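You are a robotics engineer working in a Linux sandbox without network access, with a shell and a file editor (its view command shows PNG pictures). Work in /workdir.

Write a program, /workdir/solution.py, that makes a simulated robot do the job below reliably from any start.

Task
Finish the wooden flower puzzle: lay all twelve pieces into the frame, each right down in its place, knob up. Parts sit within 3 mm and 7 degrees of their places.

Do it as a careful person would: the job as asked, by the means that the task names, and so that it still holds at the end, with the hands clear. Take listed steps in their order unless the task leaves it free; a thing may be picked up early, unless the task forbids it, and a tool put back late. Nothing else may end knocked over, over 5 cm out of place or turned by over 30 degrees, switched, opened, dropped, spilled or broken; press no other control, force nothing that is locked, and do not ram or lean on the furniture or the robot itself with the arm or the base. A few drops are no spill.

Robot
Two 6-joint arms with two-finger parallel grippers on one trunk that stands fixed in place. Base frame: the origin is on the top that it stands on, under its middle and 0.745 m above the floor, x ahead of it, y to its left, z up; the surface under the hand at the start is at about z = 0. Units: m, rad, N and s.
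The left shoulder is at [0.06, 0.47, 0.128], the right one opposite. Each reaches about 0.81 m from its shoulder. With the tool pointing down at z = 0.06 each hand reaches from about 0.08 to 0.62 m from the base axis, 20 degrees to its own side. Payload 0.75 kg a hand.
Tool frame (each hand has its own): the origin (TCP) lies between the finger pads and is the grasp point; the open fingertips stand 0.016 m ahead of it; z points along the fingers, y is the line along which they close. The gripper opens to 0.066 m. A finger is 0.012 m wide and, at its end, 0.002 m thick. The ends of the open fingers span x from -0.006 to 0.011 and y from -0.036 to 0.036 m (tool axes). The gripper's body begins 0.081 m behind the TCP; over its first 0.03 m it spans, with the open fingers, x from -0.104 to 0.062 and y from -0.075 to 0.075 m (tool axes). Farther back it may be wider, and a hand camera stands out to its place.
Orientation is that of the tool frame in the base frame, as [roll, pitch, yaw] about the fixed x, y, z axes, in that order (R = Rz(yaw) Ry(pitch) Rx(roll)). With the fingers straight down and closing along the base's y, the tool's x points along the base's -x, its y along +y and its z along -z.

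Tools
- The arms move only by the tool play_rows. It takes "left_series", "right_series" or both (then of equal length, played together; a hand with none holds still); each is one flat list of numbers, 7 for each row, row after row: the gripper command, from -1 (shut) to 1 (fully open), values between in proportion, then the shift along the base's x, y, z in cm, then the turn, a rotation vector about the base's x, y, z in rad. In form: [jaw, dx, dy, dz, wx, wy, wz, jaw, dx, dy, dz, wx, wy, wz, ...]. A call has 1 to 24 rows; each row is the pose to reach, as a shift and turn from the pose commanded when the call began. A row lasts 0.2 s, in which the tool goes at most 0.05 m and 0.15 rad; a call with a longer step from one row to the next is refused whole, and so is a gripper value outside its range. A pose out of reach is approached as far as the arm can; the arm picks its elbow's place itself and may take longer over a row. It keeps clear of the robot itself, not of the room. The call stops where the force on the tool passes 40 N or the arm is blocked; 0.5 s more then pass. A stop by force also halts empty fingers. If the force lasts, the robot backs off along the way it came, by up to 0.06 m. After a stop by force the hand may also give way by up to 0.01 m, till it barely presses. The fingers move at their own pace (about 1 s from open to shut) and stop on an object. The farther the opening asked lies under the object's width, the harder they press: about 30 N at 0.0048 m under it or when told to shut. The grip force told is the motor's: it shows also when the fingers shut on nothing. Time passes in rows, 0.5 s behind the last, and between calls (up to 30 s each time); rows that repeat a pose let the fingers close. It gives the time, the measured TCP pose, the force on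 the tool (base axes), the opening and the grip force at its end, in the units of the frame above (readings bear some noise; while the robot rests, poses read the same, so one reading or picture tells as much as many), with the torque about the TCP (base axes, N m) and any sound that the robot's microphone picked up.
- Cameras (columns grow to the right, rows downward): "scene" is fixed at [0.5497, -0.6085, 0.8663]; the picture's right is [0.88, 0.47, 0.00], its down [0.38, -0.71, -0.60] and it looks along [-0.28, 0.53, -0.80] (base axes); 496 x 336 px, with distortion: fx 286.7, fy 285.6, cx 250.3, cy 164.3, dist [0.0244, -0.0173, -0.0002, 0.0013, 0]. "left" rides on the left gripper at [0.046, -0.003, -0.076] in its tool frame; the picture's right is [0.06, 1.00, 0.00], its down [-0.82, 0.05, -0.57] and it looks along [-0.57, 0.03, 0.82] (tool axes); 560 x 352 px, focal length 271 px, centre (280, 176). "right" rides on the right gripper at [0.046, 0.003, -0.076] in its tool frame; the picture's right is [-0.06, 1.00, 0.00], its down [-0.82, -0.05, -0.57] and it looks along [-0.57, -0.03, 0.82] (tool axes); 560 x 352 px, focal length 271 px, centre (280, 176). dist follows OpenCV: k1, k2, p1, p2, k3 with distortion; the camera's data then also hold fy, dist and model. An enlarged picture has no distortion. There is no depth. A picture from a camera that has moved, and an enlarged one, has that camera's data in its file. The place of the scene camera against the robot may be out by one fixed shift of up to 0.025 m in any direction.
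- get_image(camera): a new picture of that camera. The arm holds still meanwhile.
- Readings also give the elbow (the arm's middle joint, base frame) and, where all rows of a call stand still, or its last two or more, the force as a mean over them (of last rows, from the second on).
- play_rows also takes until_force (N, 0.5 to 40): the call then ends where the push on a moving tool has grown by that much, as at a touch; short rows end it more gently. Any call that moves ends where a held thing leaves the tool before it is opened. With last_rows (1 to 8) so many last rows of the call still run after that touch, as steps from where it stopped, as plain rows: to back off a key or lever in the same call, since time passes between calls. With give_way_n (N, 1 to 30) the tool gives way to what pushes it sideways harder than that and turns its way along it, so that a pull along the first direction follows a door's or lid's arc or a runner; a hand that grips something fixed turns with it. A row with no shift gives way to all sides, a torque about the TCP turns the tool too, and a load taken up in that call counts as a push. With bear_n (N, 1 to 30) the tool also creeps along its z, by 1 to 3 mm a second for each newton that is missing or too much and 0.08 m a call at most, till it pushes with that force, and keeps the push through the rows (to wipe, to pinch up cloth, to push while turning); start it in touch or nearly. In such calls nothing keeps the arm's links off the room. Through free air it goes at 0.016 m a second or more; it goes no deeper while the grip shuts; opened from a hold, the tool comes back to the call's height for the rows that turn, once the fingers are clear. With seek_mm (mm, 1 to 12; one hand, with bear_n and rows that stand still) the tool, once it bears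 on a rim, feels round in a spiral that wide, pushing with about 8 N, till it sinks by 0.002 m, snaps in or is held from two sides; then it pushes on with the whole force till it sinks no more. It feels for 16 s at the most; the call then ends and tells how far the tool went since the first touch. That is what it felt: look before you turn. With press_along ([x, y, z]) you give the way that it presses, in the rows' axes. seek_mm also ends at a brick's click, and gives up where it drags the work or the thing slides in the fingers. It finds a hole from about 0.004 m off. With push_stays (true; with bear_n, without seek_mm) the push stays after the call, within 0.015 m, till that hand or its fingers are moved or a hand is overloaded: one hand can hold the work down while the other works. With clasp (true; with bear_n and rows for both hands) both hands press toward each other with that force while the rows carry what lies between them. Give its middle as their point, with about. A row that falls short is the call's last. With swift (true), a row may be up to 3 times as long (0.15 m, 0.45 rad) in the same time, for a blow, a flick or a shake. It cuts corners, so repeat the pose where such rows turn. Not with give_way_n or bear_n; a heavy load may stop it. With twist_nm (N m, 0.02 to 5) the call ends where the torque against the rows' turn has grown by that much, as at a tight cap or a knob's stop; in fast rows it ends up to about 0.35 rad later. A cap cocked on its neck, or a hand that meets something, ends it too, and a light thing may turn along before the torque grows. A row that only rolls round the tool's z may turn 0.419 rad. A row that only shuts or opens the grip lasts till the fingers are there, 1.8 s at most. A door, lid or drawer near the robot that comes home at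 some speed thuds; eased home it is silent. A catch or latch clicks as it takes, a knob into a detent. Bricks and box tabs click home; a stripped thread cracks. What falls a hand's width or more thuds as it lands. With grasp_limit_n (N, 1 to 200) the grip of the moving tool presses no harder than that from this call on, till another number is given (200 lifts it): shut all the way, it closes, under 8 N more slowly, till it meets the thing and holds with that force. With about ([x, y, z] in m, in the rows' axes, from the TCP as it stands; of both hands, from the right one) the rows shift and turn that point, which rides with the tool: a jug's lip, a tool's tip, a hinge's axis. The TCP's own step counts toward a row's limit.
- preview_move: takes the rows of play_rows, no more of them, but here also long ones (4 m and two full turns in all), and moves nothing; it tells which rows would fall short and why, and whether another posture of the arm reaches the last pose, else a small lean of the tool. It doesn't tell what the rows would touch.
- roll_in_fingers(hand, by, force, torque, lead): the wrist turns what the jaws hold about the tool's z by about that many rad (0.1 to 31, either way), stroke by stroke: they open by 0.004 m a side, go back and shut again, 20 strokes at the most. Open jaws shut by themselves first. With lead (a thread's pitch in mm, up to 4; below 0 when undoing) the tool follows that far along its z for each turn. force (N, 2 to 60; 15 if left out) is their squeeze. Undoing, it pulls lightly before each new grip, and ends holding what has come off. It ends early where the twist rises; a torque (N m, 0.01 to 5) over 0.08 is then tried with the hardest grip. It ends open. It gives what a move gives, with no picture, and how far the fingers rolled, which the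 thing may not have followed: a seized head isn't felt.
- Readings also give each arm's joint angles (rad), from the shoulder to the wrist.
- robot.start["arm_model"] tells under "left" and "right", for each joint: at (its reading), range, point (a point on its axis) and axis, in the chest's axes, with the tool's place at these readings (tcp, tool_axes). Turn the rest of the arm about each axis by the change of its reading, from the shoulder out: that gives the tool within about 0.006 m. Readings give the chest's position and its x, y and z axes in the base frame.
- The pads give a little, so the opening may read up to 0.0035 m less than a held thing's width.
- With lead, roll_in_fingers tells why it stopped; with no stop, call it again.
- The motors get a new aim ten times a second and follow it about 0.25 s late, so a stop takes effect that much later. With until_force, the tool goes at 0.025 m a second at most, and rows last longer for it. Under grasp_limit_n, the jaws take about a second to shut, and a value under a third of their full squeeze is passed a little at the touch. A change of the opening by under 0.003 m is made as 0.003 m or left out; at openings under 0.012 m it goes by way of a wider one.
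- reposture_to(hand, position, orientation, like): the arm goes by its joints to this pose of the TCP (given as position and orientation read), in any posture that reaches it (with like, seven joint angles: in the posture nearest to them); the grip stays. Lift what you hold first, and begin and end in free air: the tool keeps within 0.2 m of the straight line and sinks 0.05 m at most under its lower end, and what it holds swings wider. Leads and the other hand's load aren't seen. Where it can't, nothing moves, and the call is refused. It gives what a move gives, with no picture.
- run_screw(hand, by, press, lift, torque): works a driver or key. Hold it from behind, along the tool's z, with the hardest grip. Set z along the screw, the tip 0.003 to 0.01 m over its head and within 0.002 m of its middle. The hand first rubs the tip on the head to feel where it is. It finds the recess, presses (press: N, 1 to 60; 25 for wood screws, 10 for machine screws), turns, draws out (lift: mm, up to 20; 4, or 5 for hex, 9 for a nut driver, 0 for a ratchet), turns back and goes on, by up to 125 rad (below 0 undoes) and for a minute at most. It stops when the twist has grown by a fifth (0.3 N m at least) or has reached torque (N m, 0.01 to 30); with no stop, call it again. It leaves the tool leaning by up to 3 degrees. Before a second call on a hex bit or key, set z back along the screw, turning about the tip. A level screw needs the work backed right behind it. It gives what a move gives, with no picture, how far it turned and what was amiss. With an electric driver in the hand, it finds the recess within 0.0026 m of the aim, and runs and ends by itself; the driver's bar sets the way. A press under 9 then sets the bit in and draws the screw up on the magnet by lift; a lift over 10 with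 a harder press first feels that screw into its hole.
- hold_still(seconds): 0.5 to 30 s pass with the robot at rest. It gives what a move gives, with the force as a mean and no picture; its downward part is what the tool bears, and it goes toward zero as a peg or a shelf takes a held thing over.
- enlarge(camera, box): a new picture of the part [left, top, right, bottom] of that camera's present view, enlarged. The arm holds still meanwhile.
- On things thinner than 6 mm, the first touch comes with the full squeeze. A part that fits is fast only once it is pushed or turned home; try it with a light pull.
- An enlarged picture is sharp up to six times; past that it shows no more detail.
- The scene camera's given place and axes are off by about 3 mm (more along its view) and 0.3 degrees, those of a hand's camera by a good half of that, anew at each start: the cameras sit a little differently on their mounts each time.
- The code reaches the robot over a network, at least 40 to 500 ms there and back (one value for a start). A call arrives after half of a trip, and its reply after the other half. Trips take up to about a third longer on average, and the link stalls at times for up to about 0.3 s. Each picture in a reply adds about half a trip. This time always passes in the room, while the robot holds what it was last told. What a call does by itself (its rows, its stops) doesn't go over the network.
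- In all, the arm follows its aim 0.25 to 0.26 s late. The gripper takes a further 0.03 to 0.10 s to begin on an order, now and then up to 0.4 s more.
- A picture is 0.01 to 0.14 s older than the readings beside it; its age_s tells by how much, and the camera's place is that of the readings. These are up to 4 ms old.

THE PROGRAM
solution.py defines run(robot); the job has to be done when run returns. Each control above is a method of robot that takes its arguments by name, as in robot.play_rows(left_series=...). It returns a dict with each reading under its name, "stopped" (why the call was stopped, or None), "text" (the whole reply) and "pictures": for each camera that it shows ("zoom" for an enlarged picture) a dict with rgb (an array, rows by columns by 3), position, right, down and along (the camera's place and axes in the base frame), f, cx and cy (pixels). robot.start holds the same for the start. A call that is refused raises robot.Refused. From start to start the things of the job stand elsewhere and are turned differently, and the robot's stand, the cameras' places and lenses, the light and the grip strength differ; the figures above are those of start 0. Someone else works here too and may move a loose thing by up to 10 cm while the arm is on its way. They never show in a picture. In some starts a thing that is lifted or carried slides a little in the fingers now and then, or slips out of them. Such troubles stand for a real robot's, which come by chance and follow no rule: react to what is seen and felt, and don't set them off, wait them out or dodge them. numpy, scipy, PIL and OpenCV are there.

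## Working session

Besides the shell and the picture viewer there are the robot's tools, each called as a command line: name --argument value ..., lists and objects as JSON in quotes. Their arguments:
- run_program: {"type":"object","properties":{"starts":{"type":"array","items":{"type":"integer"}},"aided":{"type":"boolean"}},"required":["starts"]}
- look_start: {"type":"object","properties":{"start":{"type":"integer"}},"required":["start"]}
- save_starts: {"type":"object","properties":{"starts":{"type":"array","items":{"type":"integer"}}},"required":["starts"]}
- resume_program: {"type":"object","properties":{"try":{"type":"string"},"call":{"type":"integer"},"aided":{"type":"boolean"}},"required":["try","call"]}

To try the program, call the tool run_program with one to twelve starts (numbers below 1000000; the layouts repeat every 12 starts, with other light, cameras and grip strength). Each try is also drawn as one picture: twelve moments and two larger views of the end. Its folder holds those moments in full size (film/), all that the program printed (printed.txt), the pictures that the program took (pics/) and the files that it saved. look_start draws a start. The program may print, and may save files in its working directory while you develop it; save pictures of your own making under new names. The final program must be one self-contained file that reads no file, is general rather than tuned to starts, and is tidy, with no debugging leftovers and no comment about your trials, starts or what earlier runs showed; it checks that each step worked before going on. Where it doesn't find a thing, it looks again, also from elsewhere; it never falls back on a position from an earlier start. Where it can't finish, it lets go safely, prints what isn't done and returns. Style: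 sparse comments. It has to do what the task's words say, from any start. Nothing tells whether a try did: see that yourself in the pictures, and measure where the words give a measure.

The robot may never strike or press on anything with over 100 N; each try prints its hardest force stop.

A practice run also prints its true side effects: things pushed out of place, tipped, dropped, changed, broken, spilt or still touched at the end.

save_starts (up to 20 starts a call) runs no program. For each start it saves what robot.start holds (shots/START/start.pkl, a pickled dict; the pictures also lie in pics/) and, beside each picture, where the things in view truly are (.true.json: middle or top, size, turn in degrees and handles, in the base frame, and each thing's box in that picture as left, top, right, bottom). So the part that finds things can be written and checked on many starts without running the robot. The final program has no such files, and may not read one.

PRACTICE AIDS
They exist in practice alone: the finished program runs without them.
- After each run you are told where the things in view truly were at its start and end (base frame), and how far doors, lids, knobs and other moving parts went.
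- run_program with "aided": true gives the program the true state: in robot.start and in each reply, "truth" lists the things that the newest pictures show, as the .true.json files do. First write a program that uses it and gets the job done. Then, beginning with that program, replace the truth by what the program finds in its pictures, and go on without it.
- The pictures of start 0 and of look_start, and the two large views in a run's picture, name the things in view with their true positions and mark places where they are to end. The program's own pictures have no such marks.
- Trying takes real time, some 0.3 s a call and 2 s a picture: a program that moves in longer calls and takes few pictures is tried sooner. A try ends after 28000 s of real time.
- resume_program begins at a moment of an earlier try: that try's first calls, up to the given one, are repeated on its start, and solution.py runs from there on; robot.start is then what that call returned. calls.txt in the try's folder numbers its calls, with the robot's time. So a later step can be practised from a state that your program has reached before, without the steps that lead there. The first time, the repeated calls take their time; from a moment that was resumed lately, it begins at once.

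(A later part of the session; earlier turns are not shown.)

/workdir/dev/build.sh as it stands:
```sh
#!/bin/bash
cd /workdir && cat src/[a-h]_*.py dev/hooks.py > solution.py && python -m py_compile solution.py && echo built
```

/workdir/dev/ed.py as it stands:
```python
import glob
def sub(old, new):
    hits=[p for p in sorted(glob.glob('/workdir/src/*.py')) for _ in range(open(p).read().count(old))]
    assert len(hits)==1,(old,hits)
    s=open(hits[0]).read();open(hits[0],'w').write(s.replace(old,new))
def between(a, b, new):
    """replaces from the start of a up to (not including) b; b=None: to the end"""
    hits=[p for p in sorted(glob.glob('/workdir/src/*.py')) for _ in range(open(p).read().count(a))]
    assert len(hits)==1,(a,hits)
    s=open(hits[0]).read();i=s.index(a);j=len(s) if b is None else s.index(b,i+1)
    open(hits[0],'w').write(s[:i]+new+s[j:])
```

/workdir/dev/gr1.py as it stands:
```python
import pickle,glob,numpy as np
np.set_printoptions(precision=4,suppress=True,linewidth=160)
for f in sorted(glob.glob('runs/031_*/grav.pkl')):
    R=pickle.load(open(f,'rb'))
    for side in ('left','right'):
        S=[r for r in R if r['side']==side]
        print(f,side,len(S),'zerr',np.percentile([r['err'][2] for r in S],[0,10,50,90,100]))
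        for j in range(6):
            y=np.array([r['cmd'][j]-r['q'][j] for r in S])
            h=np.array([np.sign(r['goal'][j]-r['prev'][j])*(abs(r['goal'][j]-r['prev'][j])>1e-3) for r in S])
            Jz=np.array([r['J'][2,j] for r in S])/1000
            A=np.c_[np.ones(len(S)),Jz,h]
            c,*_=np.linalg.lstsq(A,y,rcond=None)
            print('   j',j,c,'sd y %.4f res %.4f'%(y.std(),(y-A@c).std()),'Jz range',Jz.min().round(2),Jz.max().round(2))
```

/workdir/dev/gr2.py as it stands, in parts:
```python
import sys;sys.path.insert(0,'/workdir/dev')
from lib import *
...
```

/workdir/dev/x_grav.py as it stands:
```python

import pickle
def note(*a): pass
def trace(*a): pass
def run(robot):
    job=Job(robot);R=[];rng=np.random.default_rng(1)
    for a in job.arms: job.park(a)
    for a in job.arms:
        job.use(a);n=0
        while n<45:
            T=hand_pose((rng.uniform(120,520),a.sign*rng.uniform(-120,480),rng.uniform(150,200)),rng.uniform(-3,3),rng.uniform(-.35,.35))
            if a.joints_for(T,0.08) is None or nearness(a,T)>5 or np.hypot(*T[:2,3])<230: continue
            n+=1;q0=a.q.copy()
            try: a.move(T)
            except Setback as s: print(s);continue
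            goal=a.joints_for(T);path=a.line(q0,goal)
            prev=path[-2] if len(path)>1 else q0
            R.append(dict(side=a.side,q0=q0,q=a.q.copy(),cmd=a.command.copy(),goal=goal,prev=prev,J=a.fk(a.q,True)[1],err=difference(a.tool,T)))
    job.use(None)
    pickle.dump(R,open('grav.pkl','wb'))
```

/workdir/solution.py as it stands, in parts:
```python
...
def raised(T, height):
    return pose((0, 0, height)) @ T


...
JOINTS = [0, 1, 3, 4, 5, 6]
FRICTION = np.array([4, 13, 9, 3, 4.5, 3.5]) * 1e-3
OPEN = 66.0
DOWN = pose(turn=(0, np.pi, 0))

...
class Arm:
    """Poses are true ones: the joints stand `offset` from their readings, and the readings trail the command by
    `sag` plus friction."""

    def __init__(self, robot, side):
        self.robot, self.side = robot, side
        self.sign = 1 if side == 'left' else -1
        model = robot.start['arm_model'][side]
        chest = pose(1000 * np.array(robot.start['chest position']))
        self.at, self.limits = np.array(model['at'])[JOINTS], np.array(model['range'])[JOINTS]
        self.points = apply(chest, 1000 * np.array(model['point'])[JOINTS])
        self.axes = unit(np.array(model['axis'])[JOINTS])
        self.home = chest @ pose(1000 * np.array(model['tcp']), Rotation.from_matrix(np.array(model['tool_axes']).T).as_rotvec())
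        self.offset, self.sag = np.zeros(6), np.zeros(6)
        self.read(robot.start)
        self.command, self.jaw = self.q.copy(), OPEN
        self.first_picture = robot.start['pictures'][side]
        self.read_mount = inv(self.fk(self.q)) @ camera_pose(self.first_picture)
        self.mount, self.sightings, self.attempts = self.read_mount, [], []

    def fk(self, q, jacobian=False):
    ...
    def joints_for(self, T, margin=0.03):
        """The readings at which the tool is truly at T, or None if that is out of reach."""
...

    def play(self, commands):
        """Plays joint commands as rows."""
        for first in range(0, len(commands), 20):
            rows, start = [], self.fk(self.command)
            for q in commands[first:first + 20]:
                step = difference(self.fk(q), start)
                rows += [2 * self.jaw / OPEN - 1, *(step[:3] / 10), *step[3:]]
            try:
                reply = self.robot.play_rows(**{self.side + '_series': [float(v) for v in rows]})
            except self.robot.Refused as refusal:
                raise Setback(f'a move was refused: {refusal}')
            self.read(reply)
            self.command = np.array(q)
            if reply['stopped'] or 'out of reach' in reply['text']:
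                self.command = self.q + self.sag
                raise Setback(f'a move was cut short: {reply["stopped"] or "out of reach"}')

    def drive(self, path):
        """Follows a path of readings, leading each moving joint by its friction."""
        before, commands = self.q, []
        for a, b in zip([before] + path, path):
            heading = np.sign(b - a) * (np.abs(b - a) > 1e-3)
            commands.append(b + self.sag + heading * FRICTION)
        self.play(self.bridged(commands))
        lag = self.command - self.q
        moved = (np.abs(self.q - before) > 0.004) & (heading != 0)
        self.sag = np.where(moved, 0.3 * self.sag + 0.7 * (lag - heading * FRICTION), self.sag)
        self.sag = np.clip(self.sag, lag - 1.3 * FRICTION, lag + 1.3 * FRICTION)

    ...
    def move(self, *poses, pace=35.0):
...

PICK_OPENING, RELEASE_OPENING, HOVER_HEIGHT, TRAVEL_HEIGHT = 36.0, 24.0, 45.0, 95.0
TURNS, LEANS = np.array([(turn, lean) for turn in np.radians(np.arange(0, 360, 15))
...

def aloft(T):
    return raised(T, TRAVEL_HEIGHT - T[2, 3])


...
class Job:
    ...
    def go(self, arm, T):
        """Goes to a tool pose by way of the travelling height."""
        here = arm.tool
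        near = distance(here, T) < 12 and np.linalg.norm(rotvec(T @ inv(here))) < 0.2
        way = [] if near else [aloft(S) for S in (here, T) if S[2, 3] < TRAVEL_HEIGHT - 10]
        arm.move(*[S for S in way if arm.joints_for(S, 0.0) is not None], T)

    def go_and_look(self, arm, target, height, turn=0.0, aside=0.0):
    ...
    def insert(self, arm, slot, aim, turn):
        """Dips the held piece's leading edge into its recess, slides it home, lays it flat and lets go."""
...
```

```bash
cd /workdir && python dev/sm.py '030_*' | cut -c1-260 | head -120; ls runs/030_start201
```

```text
## 030_start105
 SURVEY SURVEY
27/132s large leaf 0 left 1.12 [300. 28.6] room0.5 <way-64 r0 z1.9> c0:0.36/0.63
38/194s long leaf 1 right 0.06 [135. 0.] room0.5 <way-61 r2 z3.8> c1:0.14/0.63
49/265s broad leaf 2 right 0.16 [165. -13.8] room0.5 <way-35 r2 z4.2> c2:3.02/0.55 c2:3.04/0.56
62/339s broad leaf 2 left 0.19 [210. 6.9] room0.5 <way-150 r0 z-0.3> c2:0.31/0.6
73/400s small leaf 3 left 1.02 [150. -28.6] room0.5 <way-46 r0 z0.4> c3:0.32/0.6
84/465s stalk 4 left 0.6 [255. 20.6] room0.5 <way32 r0 z-0.9> c4:0.39/0.51
95/537s petal 10 right 0.72 [60. 28.6] SETBACK@96 the petal is not under the hand SETBACK@102 the petal is not where it was
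104/594s petal 10 right 1.1 [75. 28.6] room1.1 <way74 r0 z-0.1> c10:0.11/0.66
115/673s petal 9 right 0.51 [330. -13.8] room0.58 <way135 r0 z0.2> c9:0.1/0.66 c10:0.47/0.68 INTRUDER@126 5 10 0.048386248674190155
128/753s petal 10 left 1.31 [135. -28.6] room0.55 <way-19 r0 z-1.1> c10:0.18/0.78
140/828s petal 5 left 0.6 [300. 20.6] room0.62 <way-76 r0 z0.6> c5:0.47/0.58 c10:0.14/0.75
153/898s petal 6 left 0.21 [60. -6.9] room0.39 <way-137 r1 z1.1> c6:0.35/0.58
165/976s petal 7 left 0.25 [315. -6.9] room0.35 <way159 r0 z-0.1> c7:0.94/0.68
177/1046s petal 8 right 0.44 [210. 13.8] room0.56 <way-162 r0 z0.6> c8:0.14/0.64
190/1117s middle 11 right 1.45 [270. -28.6] room0.12 <way17 r0 z0.7> c11:0.49/0.53 c8:0.14/0.64 c5:0.14/0.74 c2:0.41/0.61 c1:0.24/0.62 c4:0.31/0.49 c0:0.41/0.61 c3:0.51/0.5 END@217 cpu 199 real 1601 calls 1003
## 030_start107
 SURVEY SURVEY
27/143s large leaf 0 left 0.08 [195. 0.] room0.5 <way28 r0 z0.5> c0:0.36/0.58
38/219s long leaf 1 right 0.4 [45. 13.8] room0.5 <way46 r0 z0.3> c1:0.36/0.43
49/290s broad leaf 2 right 0.08 [60. 6.9] room0.5 <way69 r2 z2.9> c2:2.92/0.58 c2:3.02/0.53
62/373s broad leaf 2 left 0.07 [300. 6.9] room0.5 <way-50 r0 z0.1> c2:None/0.38 c2:0.3/0.6 SETBACK@79 the small leaf is not where it was
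81/470s small leaf 3 left 0.31 [240. -6.9] room0.5 <way41 r0 z-1.1> c3:0.47/0.56 SETBACK@102 the stalk is not where it was SETBACK@108 the stalk is not where it was
110/632s petal 5 right 0.1 [315. 0.] room1.1 <way114 r0 z0.9> c5:0.33/0.68
121/712s petal 10 right 2.86 [195. -20.6] room0.17 <way178 r0 z-0.3> c10:0.23/0.7 c5:2.62/0.63 c5:2.55/0.62
136/788s petal 5 right 0.47 [105. -6.9] room0.65 <way114 r0 z0.9> c5:0.26/0.71 c10:0.28/0.7
149/864s petal 6 right 0.07 [45. 0.] room0.57 <way55 r0 z0.5> c6:0.19/0.68 c5:0.25/0.69
162/942s petal 9 left 0.48 [285. -13.8] room0.45 <way121 r0 z-0.2> c9:0.34/0.67 c10:0.3/0.7
175/1032s petal 7 left 0.58 [60. -13.8] room0.4 <way-113 r0 z1.3> c7:0.22/0.66
187/1123s petal 8 left 0.42 [345. -6.9] room0.25 <way-176 r0 z0.3> c8:0.18/0.66 c9:0.22/0.68 c7:0.18/0.68
202/1206s middle 11 right 0.12 [330. 6.9] room0.41 <way119 r0 z0.8> c11:0.38/0.55 c9:0.29/0.67 c10:0.22/0.67 c6:0.17/0.67 SURVEY SURVEY
236/1322s stalk 4 left 0.25 [105. 0.] room0.5 <way130 r0 z-0.2> c4:0.33/0.55 c2:1.19/0.47 c2:0.47/0.59 c0:1.02/0.57 c0:0.61/0.55 END@262 cpu 244 real 1807 calls 1106
## 030_start200
 SURVEY SURVEY
27/151s large leaf 0 left 0.54 [285. 20.6] room0.5 <way-71 r0 z0.4> c0:0.29/0.61
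38/227s long leaf 1 right 0.04 [105. 0.] room0.5 <way-59 r2 z3.7> c1:0.18/0.65
49/327s broad leaf 2 right 0.99 [105. -20.6] room0.5 <way-33 r0 z-0.1> c2:0.24/0.64
60/418s small leaf 3 left 0.53 [300. 20.6] room0.5 <way-53 r0 z-0.0> c3:0.39/0.57
71/495s stalk 4 left 0.29 [75. -13.8] room0.5 <way23 r0 z-0.4> c4:1.59/0.52 c4:0.64/0.57
84/608s petal 10 right 0.7 [75. 20.6] room1.1 <way75 r0 z0.7> c10:0.62/0.73
95/690s petal 9 right 0.29 [330. -6.9] room0.32 <way136 r0 z0.2> c9:0.19/0.67 c10:0.39/0.74 INTRUDER@106 5 10 0.06474769411586162
108/798s petal 10 left 0.6 [120. -20.6] room0.48 <way-27 r0 z-0.3> c10:0.22/0.66
120/882s petal 5 left 0.17 [300. 6.9] room0.63 <way-84 r0 z0.0> c5:0.43/0.45 c10:0.17/0.61
133/979s petal 8 right 0.19 [210. 6.9] room0.4 <way-160 r0 z0.6> c8:0.09/0.7
145/1065s petal 7 left 0.08 [345. 0.] room0.55 <way150 r0 z-0.3> c7:0.14/0.58 c8:0.17/0.58
158/1154s petal 6 left 0.08 [15. 0.] room0.55 <way-146 r0 z-0.5> c6:0.39/0.54
171/1254s middle 11 right 1.01 [210. -20.6] room0.29 <way18 r0 z-0.3> c11:0.38/0.54 c8:0.1/0.66 c5:0.86/0.54 c3:0.41/0.58 c0:0.32/0.61 END@195 cpu 190 real 1736 calls 914
## 030_start201
 SURVEY SURVEY
27/126s large leaf 0 left 1.12 [300. 28.6] room0.5 <way-64 r0 z0.4> c0:0.33/0.61
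38/185s long leaf 1 right 0.06 [135. 0.] room0.5 <way-61 r1 z0.0> c1:0.31/0.63
49/253s broad leaf 2 right 0.16 [165. -13.8] room0.5 <way-35 r0 z1.3> c2:0.3/0.63
60/316s small leaf 3 left 1.14 [150. -28.6] room0.5 <way-46 r0 z1.3> c3:0.46/0.49
71/383s stalk 4 left 0.82 [255. 20.6] room0.5 <way31 r0 z-0.8> c4:0.33/0.48
82/455s petal 10 right 0.67 [60. 28.6] room1.1 <way73 r0 z-0.3> c10:0.55/0.7 INTRUDER@91 9 10 0.057678713405240334
93/540s petal 10 left 1.04 [345. 28.6] room1.1 <way-20 r0 z0.0> c10:0.79/0.77 INTRUDER@102 5 10 -0.31138061507686865
104/606s petal 10 right 1.62 [90. 28.6] room1.1 <way73 r0 z0.0> c10:0.83/0.68
115/675s petal 5 left 0.61 [300. 20.6] room0.18 <way-78 r0 z-0.1> c5:0.52/0.65 c10:1.05/0.77 c10:0.99/0.66
130/742s petal 9 right 0.48 [330. -13.8] room-0.25 <way134 r2 z4.7> <way134 r0 z-0.2> c9:0.18/0.66 c10:0.59/0.68 INTRUDER@156 6 5 0.009883159744077118 INTRUDER@156 5 10 -0.05082703888021228
158/884s petal 10 left 1.76 [150. -28.6] room0.65 <way-19 r0 z2.2> c10:0.43/0.76 c9:0.76/0.66
171/948s petal 5 left 0.91 [90. -20.6] room0.09 <way-77 r2 z6.2> <way-77 r2 z4.6> <way-77 r2 z2.9> c5:0.3/0.63 c10:3.77/0.66 c10:3.71/0.68
196/1101s petal 10 left 4.08 right [330. 28.6] c9:0.72/0.69 c5:0.44/0.64
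206/1167s petal 6 left 0.21 [60. -6.9] room0.0 <way-139 r0 z0.8> c6:0.3/0.61
218/1243s petal 7 left 0.38 [315. -6.9] room0.37 <way158 r0 z0.7> c7:0.25/0.65
230/1308s petal 10 right 1.61 [225. -28.6] room0.52 <way73 r2 z4.0> c10:4.68/0.67 c10:4.71/0.71 c9:0.2/0.63 INTRUDER@249 10 5 0.33524119103278266
251/1392s petal 10 right 2.93 [75. 28.6] room0.63 <way73 r0 z0.4> c10:0.72/0.66 c9:2.67/0.65 c9:2.74/0.77 INTRUDER@264 9 10 -0.14921971098325365
266/1465s petal 5 left 1.4 [270. 20.6] room0.62 <way-77 r0 z-0.1> c5:0.86/0.63 c6:0.27/0.57
279/1528s petal 10 right 2.95 [240. -28.6] room0.83 <way74 r2 z4.0> c10:4.51/0.67 c10:4.55/0.76
293/1606s petal 10 left 2.6 [330. 28.6] room0.65 <way-20 r0 z0.5> c10:1.2/0.75 c10:1.3/0.63 c10:0.96/0.74 c5:0.72/0.64
310/1654s petal 9 left 1.16 [240. -28.6] room-0.09 <way37 r0 z0.3> c9:0.68/0.68 (c10:1.28/0.73) c10:1.06/0.71 c10:1.01/0.66 c10:0.89/0.74 INTRUDER@326 8 9 -0.21056231130658035 INTRUDER@326 9 10 0.23476486691012957
328/1730s petal 10 right 3.35 [45. 28.6] room0.86 <way74 r0 z-0.3> c10:0.21/0.68
340/1788s petal 9 right 0.84 [135. 13.8] room0.62 <way135 r0 z-0.6> c9:0.25/0.66 c10:0.23/0.68
353/1849s petal 8 left 0.29 [90. 13.8] room0.28 <way97 r0 z-0.7> c8:0.08/0.66 c7:0.14/0.64 c9:0.52/0.67
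368/1921s middle 11 right 1.02 [270. -28.6] room0.28 <way18 r0 z0.2> c11:0.34/0.54 c7:0.15/0.67 c8:0.24/0.63 c5:0.25/0.68 c2:0.41/0.62 c1:0.34/0.64 c4:0.34/0.48 c0:0.47/0.6 c3:0.46/0.59 END@396 cpu 292 real 2471 calls 1927
## 030_start202
 SURVEY SURVEY
27/144s large leaf 0 left 0.04 [225. 0.] room0.5 <way28 r0 z-0.1> c0:0.29/0.6
38/222s long leaf 1 right 0.49 [45. 13.8] SETBACK@39 the long leaf is not under the hand SETBACK@45 the long leaf is not where it was
47/272s long leaf 1 right 0.49 [45. 13.8] room0.5 <way46 r0 z0.4> c1:0.34/0.43
58/356s broad leaf 2 right 0.1 [60. 6.9] room0.5 <way69 r0 z0.2> c2:0.23/0.67
69/434s small leaf 3 left 0.16 [240. -6.9] room0.5 <way41 r0 z0.9> c3:0.45/0.62
80/523s stalk 4 left 0.27 [285. 6.9] room0.5 <way129 r0 z0.2> c4:0.52/0.57 SETBACK@95 the petal is not where it was SETBACK@101 the petal is not where it was
103/688s petal 10 right 0.07 [15. 0.] room1.1 <way178 r0 z0.3> c10:0.31/0.71
114/781s petal 9 left 0.39 [120. 13.8] room0.34 <way121 r0 z1.5> c9:0.23/0.7 c10:0.26/0.7
127/876s petal 8 left 0.4 [345. -6.9] room0.35 <way-176 r0 z-0.4> c8:0.23/0.7 c9:0.22/0.7
140/968s petal 7 left 0.43 [255. 13.8] room0.63 <way-113 r0 z-0.4> c7:0.29/0.69 c8:0.25/0.71
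153/1057s petal 6 right 0.07 [45. 0.] room0.6 <way55 r0 z0.7> c6:0.35/0.7 SURVEY SURVEY INTRUDER@177 5 10 0.23057980206881987
179/1177s petal 10 right 0.44 [180. 0.] room0.52 <way178 r0 z0.1> c10:0.34/0.71
191/1256s petal 5 right 0.1 [315. 0.] room0.64 <way115 r0 z0.4> c5:0.32/0.69 c10:0.24/0.7 c6:0.26/0.68
206/1348s middle 11 right 0.12 [330. 6.9] room0.59 <way119 r0 z0.4> c11:0.39/0.57 c9:0.25/0.69 c10:0.21/0.69 c6:0.25/0.69 c2:0.25/0.67 c4:0.76/0.54 c0:0.25/0.61 END@232 cpu 230 real 1843 calls 1014
## 030_start203
 SURVEY SURVEY
27/159s large leaf 0 left 0.08 [195. 0.] room0.5 <way28 r0 z-0.2> c0:0.37/0.58
38/249s long leaf 1 right 0.34 [45. 13.8] room0.5 <way46 r0 z0.6> c1:0.37/0.41
49/329s broad leaf 2 right 0.07 [60. 6.9] room0.5 <way69 r0 z-0.7> c2:0.26/0.63
60/419s small leaf 3 left 0.29 [60. 13.8] room0.5 SETBACK@63 the small leaf does not show in the fingers SETBACK@69 the small leaf is not where it was SETBACK@75 the small leaf is not where it was
77/551s stalk 4 left 0.25 [285. 0.] room0.5 <way130 r0 z-0.8> c4:0.6/0.54
88/645s petal 5 right 0.1 [315. 0.] room1.1 <way114 r0 z1.0> c5:0.23/0.67
99/743s petal 10 right 3.06 [195. -20.6] room0.59 <way178 r0 z-0.6> c10:0.27/0.71 c5:0.28/0.68
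112/830s petal 6 right 0.07 [45. 0.] room0.25 <way55 r0 z0.3> c6:0.32/0.67 c5:3.95/0.64 c5:4.05/0.72
127/921s petal 5 right 0.47 [75. 6.9] room0.63 <way114 r0 z1.5> c5:0.27/0.66 c10:0.26/0.69 c6:0.29/0.67
142/1020s petal 7 left 0.6 [270. 20.6] room0.24 SETBACK@145 the petal does not show in the fingers
147/1087s petal 7 left 2.81 [210. 20.6] room0.24 <way-113 r0 z0.1> c7:0.32/0.65
159/1176s petal 9 left 0.52 [285. -13.8] room0.2 <way121 r0 z0.8> c9:0.23/0.66 c10:0.54/0.67
172/1273s petal 8 left 0.43 [180. 13.8] room0.54 <way-175 r0 z-0.1> c8:0.29/0.66 c9:0.25/0.67 c7:0.45/0.66 INTRUDER@185 11 10 -0.3977130534243076
187/1373s petal 10 right 0.44 [60. 0.] room0.53 <way179 r0 z-0.1> c10:0.36/0.68 c5:0.24/0.65
201/1459s middle 11 right 0.11 [330. 6.9] room0.28 <way119 r0 z0.9> c11:0.42/0.55 c9:0.21/0.67 c10:0.18/0.66 c6:0.21/0.65 SURVEY SURVEY SETBACK@244 the small leaf is not where it was SURVEY SURVEY SETBACK@269 the small leaf is not where it was SURVEY SURVEY SE
379/2111s large leaf 0 right 0.12 [315. 0.] room0.5 <way166 r0 z0.1> c0:0.57/0.54 c4:0.71/0.56 c2:None/0.2 c2:None/0.21 c2:None/0.21 c2:None/0.22 SETBACK@408 the broad leaf is not where it was c8:0.17/0.66 c9:0.19/0.67 c10:0.16/0.68 END@418 cpu 345 real 2467 c
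## 030_start204
 SURVEY SURVEY
27/139s large leaf 0 left 0.07 [315. 0.] room0.5 <way151 r0 z0.9> c0:None/0.39 c0:0.34/0.52
40/213s long leaf 1 right 0.02 [135. 0.] room0.5 <way141 r0 z-0.1> c1:0.38/0.58
51/282s broad leaf 2 right 2.55 [195. -20.6] room0.5 <way174 r0 z-0.3> c2:0.26/0.59
62/346s small leaf 3 left 0.05 [165. 0.] room0.5 <way156 r0 z1.0> c3:0.6/0.53
73/412s stalk 4 left 0.18 [270. -6.9] room0.5 <way-114 r0 z-1.3> c4:0.53/0.72
84/508s petal 7 right 0.08 [315. 0.] room1.1 <way122 r0 z-0.2> c7:0.39/0.66
95/600s petal 6 right 0.08 [345. 0.] room0.54 <way-174 r0 z-0.2> c6:0.16/0.69 c7:2.8/0.58 c7:2.62/0.58
110/685s petal 7 right 0.38 [270. 6.9] room0.56 <way122 r0 z-0.1> c7:0.69/0.66 c6:0.38/0.68
123/775s petal 5 left 2.53 right [30. -20.6] room0.58 <way100 r0 z1.8> c5:0.3/0.67 c6:3.68/0.66 c6:3.78/0.65
calls.txt
film
film.png
log.pkl
notes.txt
pics
printed.txt
solution.py
```

```bash
cd /workdir && cat > /tmp/e.py <<'E'
import sys;sys.path.insert(0,'/workdir/dev')
from ed import *
sub("FRICTION = np.array([4, 13, 9, 3, 4.5, 3.5]) * 1e-3\n","FRICTION = np.array([4, 13, 9, 3, 4.5, 3.5]) * 1e-3\nDROOP = np.array([0, 32, 32, 55, 30, 0]) * 1e-6  # rad for each mm of the hand's lever\n")
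sub('''and the readings trail the command by
    `sag` plus friction."""''','''and the readings trail the command by
    the droop under the hand's weight, by friction, and by a rest `sag`."""''')
sub("self.command, self.jaw = self.q.copy(), OPEN","self.command, self.jaw = self.command_for(self.q), OPEN")
sub("                self.command = self.q + self.sag\n","                self.command = self.command_for(self.q)\n")
sub("commands.append(b + self.sag + heading * FRICTION)","commands.append(self.command_for(b) + heading * FRICTION)")
sub("        lag = self.command - self.q\n","        lag = self.command - self.command_for(self.q) + self.sag\n")
sub('''    def play(self, commands):''','''    def command_for(self, q):
        return q + DROOP * self.fk(q, True)[1][2] + self.sag

    def play(self, commands):''')
sub('''def aloft(T):
    return raised(T, TRAVEL_HEIGHT - T[2, 3])
''','''def aloft(arm, T):
    """The way point over a low pose, if any: at the travelling height, or as near to it as the arm reaches."""
    poses = [raised(T, height) for height in np.arange(TRAVEL_HEIGHT - T[2, 3], 10, -12)]
    return [S for S in poses if arm.joints_for(S, 0.0) is not None][:1]
''')
sub('''        way = [] if near else [aloft(S) for S in (here, T) if S[2, 3] < TRAVEL_HEIGHT - 10]
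        arm.move(*[S for S in way if arm.joints_for(S, 0.0) is not None], T)
''','''        way = [] if near else aloft(arm, here) + aloft(arm, T)
        arm.move(*way, T)
''')
sub("36.0, 24.0, 45.0, 95.0","36.0, 24.0, 45.0, 110.0")
E
python /tmp/e.py && grep -n "aloft\|TRAVEL" src/*.py && cat src/[a-h]_*.py dev/x_grav.py | sed 's/rng.uniform(150,200)/rng.uniform(110,150)/' > solution.py && python -m py_compile solution.py
```

```text
src/g_plan.py:3:PICK_OPENING, RELEASE_OPENING, HOVER_HEIGHT, TRAVEL_HEIGHT = 36.0, 24.0, 45.0, 110.0
src/g_plan.py:11:def aloft(arm, T):
src/g_plan.py:13:    poses = [raised(T, height) for height in np.arange(TRAVEL_HEIGHT - T[2, 3], 10, -12)]
src/h_job.py:133:        way = [] if near else aloft(arm, here) + aloft(arm, T)
src/h_job.py:408:        if arm.tool[2, 3] < TRAVEL_HEIGHT - 10:
src/h_job.py:409:            arm.rise(TRAVEL_HEIGHT - arm.tool[2, 3])
```

run_program --starts '[203,209]' --aided true

```text
start 203: the program ran to its end; ended at 484 s after 134 calls; force stops 0; side effects: none; picture: runs/032_start203/film.png
truly, at the start (base frame, m): puzzle frame middle [0.323, -0.021, 0.009], turned -88.0 degrees; yellow petal piece middle [0.434, 0.188, 0.022], turned 40.0 degrees; yellow petal piece middle [0.35, 0.204, 0.022], turned -160.0 degrees; yellow petal piece middle [0.256, 0.4, 0.022], turned 30.0 degrees; yellow petal piece middle [0.433, -0.367, 0.022], turned -127.0 degrees; yellow petal piece middle [0.36, -0.424, 0.022], turned -28.0 degrees; yellow petal piece middle [0.16, -0.356, 0.014], turned -159.0 degrees; orange middle piece middle [0.353, -0.252, 0.022], turned -79.0 degrees; large leaf piece middle [0.321, 0.283, 0.022], turned 8.0 degrees; long leaf piece middle [0.433,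 -0.271, 0.022], turned -114.0 degrees; broad leaf piece middle [0.277, -0.385, 0.022], turned 111.0 degrees; small leaf piece middle [0.162, 0.29, 0.014], turned -82.0 degrees; brown stalk piece middle [0.399, 0.346, 0.022], turned -93.0 degrees; puzzle parts board middle [0.35, 0.275, 0.004], turned -90.0 degrees; puzzle pieces board middle [0.355, -0.322, 0.004], turned -89.0 degrees
truly, at the end (base frame, m): puzzle frame middle [0.323, -0.021, 0.009], turned -88.0 degrees; yellow petal piece middle [0.434, 0.188, 0.022], turned 40.0 degrees; yellow petal piece middle [0.35, 0.204, 0.022], turned -160.0 degrees; yellow petal piece middle [0.256, 0.4, 0.022], turned 30.0 degrees; yellow petal piece middle [0.433, -0.367, 0.022], turned -127.0 degrees; yellow petal piece middle [0.36, -0.424, 0.022], turned -28.0 degrees; yellow petal piece middle [0.16, -0.356, 0.014], turned -159.0 degrees; orange middle piece middle [0.353, -0.252, 0.022], turned -79.0 degrees; large leaf piece middle [0.321, 0.283, 0.022], turned 8.0 degrees; broad leaf piece middle [0.277, -0.385, 0.022], turned 111.0 degrees; small leaf piece middle [0.162, 0.29, 0.014], turned -82.0 degrees; brown stalk piece middle [0.399, 0.346, 0.022], turned -93.0 degrees; puzzle pieces board middle [0.355, -0.322, 0.004], turned -89.0 degrees; puzzle parts board middle [0.35, 0.275, 0.004], turned -90.0 degrees; yellow t-shirt middle [0.305, -0.586, 0.028], its own corners (two of the hem, then the upper outer ends) [[0.242, -0.568, 0.002], [0.271, -0.655, 0.002], [0.301, -0.682, 0.001], [0.261, -0.504, 0.001]], the middle of its top edge [0.405, -0.607, 0.002], 20% lying open

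start 209: the program ran to its end; ended at 500 s after 133 calls; force stops 0; side effects: none; picture: runs/032_start209/film.png
truly, at the start (base frame, m): puzzle frame middle [0.331, -0.028, 0.009], turned -86.0 degrees; yellow petal piece middle [0.435, 0.226, 0.022], turned -102.0 degrees; yellow petal piece middle [0.342, 0.173, 0.022], turned -120.0 degrees; yellow petal piece middle [0.433, -0.358, 0.022], turned -152.0 degrees; yellow petal piece middle [0.322, -0.431, 0.022], turned -84.0 degrees; yellow petal piece middle [0.252, -0.322, 0.022], turned 63.0 degrees; orange middle piece middle [0.35, -0.245, 0.022], turned -80.0 degrees; large leaf piece middle [0.316, 0.338, 0.022], turned 45.0 degrees; long leaf piece middle [0.469, -0.289, 0.022], turned -15.0 degrees; broad leaf piece middle [0.145, -0.327, 0.014], turned 52.0 degrees; small leaf piece middle [0.132, 0.246, 0.014], turned -3.0 degrees; brown stalk piece middle [0.484, 0.356, 0.021], turned 23.0 degrees; puzzle pieces board middle [0.35, -0.315, 0.004], turned -90.0 degrees; puzzle parts board middle [0.352, 0.282, 0.004], turned -89.0 degrees
truly, at the end (base frame, m): puzzle frame middle [0.331, -0.028, 0.009], turned -86.0 degrees; yellow petal piece middle [0.435, 0.226, 0.022], turned -102.0 degrees; yellow petal piece middle [0.342, 0.173, 0.022], turned -120.0 degrees; yellow petal piece middle [0.209, 0.35, 0.017], turned 129.0 degrees; yellow petal piece middle [0.433, -0.358, 0.022], turned -152.0 degrees; yellow petal piece middle [0.322, -0.431, 0.022], turned -84.0 degrees; yellow petal piece middle [0.252, -0.322, 0.022], turned 63.0 degrees; orange middle piece middle [0.35, -0.245, 0.022], turned -80.0 degrees; large leaf piece middle [0.316, 0.338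, 0.022], turned 45.0 degrees; long leaf piece middle [0.469, -0.289, 0.022], turned -15.0 degrees; broad leaf piece middle [0.145, -0.327, 0.014], turned 52.0 degrees; small leaf piece middle [0.132, 0.246, 0.014], turned -3.0 degrees; brown stalk piece middle [0.484, 0.356, 0.021], turned 23.0 degrees; puzzle pieces board middle [0.35, -0.315, 0.004], turned -90.0 degrees; puzzle parts board middle [0.352, 0.282, 0.004], turned -89.0 degrees; yellow t-shirt middle [0.305, -0.586, 0.028], its own corners (two of the hem, then the upper outer ends) [[0.242, -0.568, 0.002], [0.271, -0.655, 0.002], [0.301, -0.682, 0.001], [0.261, -0.504, 0.001]], the middle of its top edge [0.405, -0.607, 0.002], 20% lying open
```

```bash
cd /workdir && sed -i 's/031_/032_/' dev/gr1.py && python dev/gr1.py
```

```text
runs/032_start203/grav.pkl left 45 zerr [-5.744  -1.6323  0.2894  2.8841  5.2506]
   j 0 [-0.0004  0.      0.0022] sd y 0.0044 res 0.0038 Jz range -0.0 -0.0
   j 1 [0.0048 0.0443 0.0025] sd y 0.0067 res 0.0051 Jz range -0.62 -0.13
   j 2 [-0.0108 -0.0029  0.0043] sd y 0.0057 res 0.0039 Jz range -0.35 -0.23
   j 3 [0.0006 0.0272 0.0001] sd y 0.0022 res 0.0021 Jz range -0.05 0.06
   j 4 [-0.0008  0.059  -0.0016] sd y 0.0032 res 0.0027 Jz range -0.06 0.06
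   j 5 [ 0.0004 81.6469  0.0052] sd y 0.0073 res 0.0051 Jz range -0.0 0.0
runs/032_start203/grav.pkl right 45 zerr [-2.6712 -1.5965 -0.1179  2.1049  2.8387]
   j 0 [0.0003 0.     0.0018] sd y 0.0055 res 0.0052 Jz range 0.0 0.0
   j 1 [0.0005 0.0342 0.0025] sd y 0.0068 res 0.0054 Jz range -0.61 -0.09
   j 2 [0.006  0.0569 0.0051] sd y 0.0077 res 0.0057 Jz range -0.35 -0.21
   j 3 [-0.0003  0.0666 -0.0002] sd y 0.0027 res 0.0021 Jz range -0.06 0.06
   j 4 [ 0.0009  0.019  -0.0005] sd y 0.0040 res 0.0040 Jz range -0.05 0.07
   j 5 [-0.0003 14.6781  0.0051] sd y 0.0074 res 0.0053 Jz range -0.0 0.0
runs/032_start209/grav.pkl left 45 zerr [-4.744  -1.1801  0.5938  2.2567  4.9506]
   j 0 [0.0004 0.     0.0018] sd y 0.0036 res 0.0032 Jz range -0.0 -0.0
   j 1 [0.0028 0.0384 0.0029] sd y 0.0061 res 0.0047 Jz range -0.62 -0.13
   j 2 [-0.0175 -0.0272  0.0041] sd y 0.0066 res 0.0053 Jz range -0.35 -0.23
   j 3 [-0.0003  0.0737  0.0003] sd y 0.0029 res 0.0021 Jz range -0.05 0.06
   j 4 [-0.0006  0.0511  0.0001] sd y 0.0038 res 0.0035 Jz range -0.06 0.06
   j 5 [  0.0018 -18.3598   0.0048] sd y 0.0059 res 0.0036 Jz range -0.0 0.0
runs/032_start209/grav.pkl right 45 zerr [-4.9928 -2.4424 -0.4105  2.7043  3.2712]
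   j 0 [-0.      0.      0.0015] sd y 0.0054 res 0.0052 Jz range 0.0 0.0
   j 1 [0.0035 0.0414 0.0025] sd y 0.0068 res 0.0045 Jz range -0.61 -0.09
   j 2 [-0.0251 -0.0535  0.0033] sd y 0.0067 res 0.0054 Jz range -0.35 -0.21
   j 3 [0.0005 0.0558 0.0003] sd y 0.0029 res 0.0022 Jz range -0.06 0.06
   j 4 [ 0.      0.0909 -0.0013] sd y 0.0046 res 0.0037 Jz range -0.05 0.07
   j 5 [  0.0004 -37.0855   0.0046] sd y 0.0075 res 0.0059 Jz range -0.0 0.0
```

```bash
cd /workdir && dev/build.sh && cp -r src backup/src_h
```

```text
built
```

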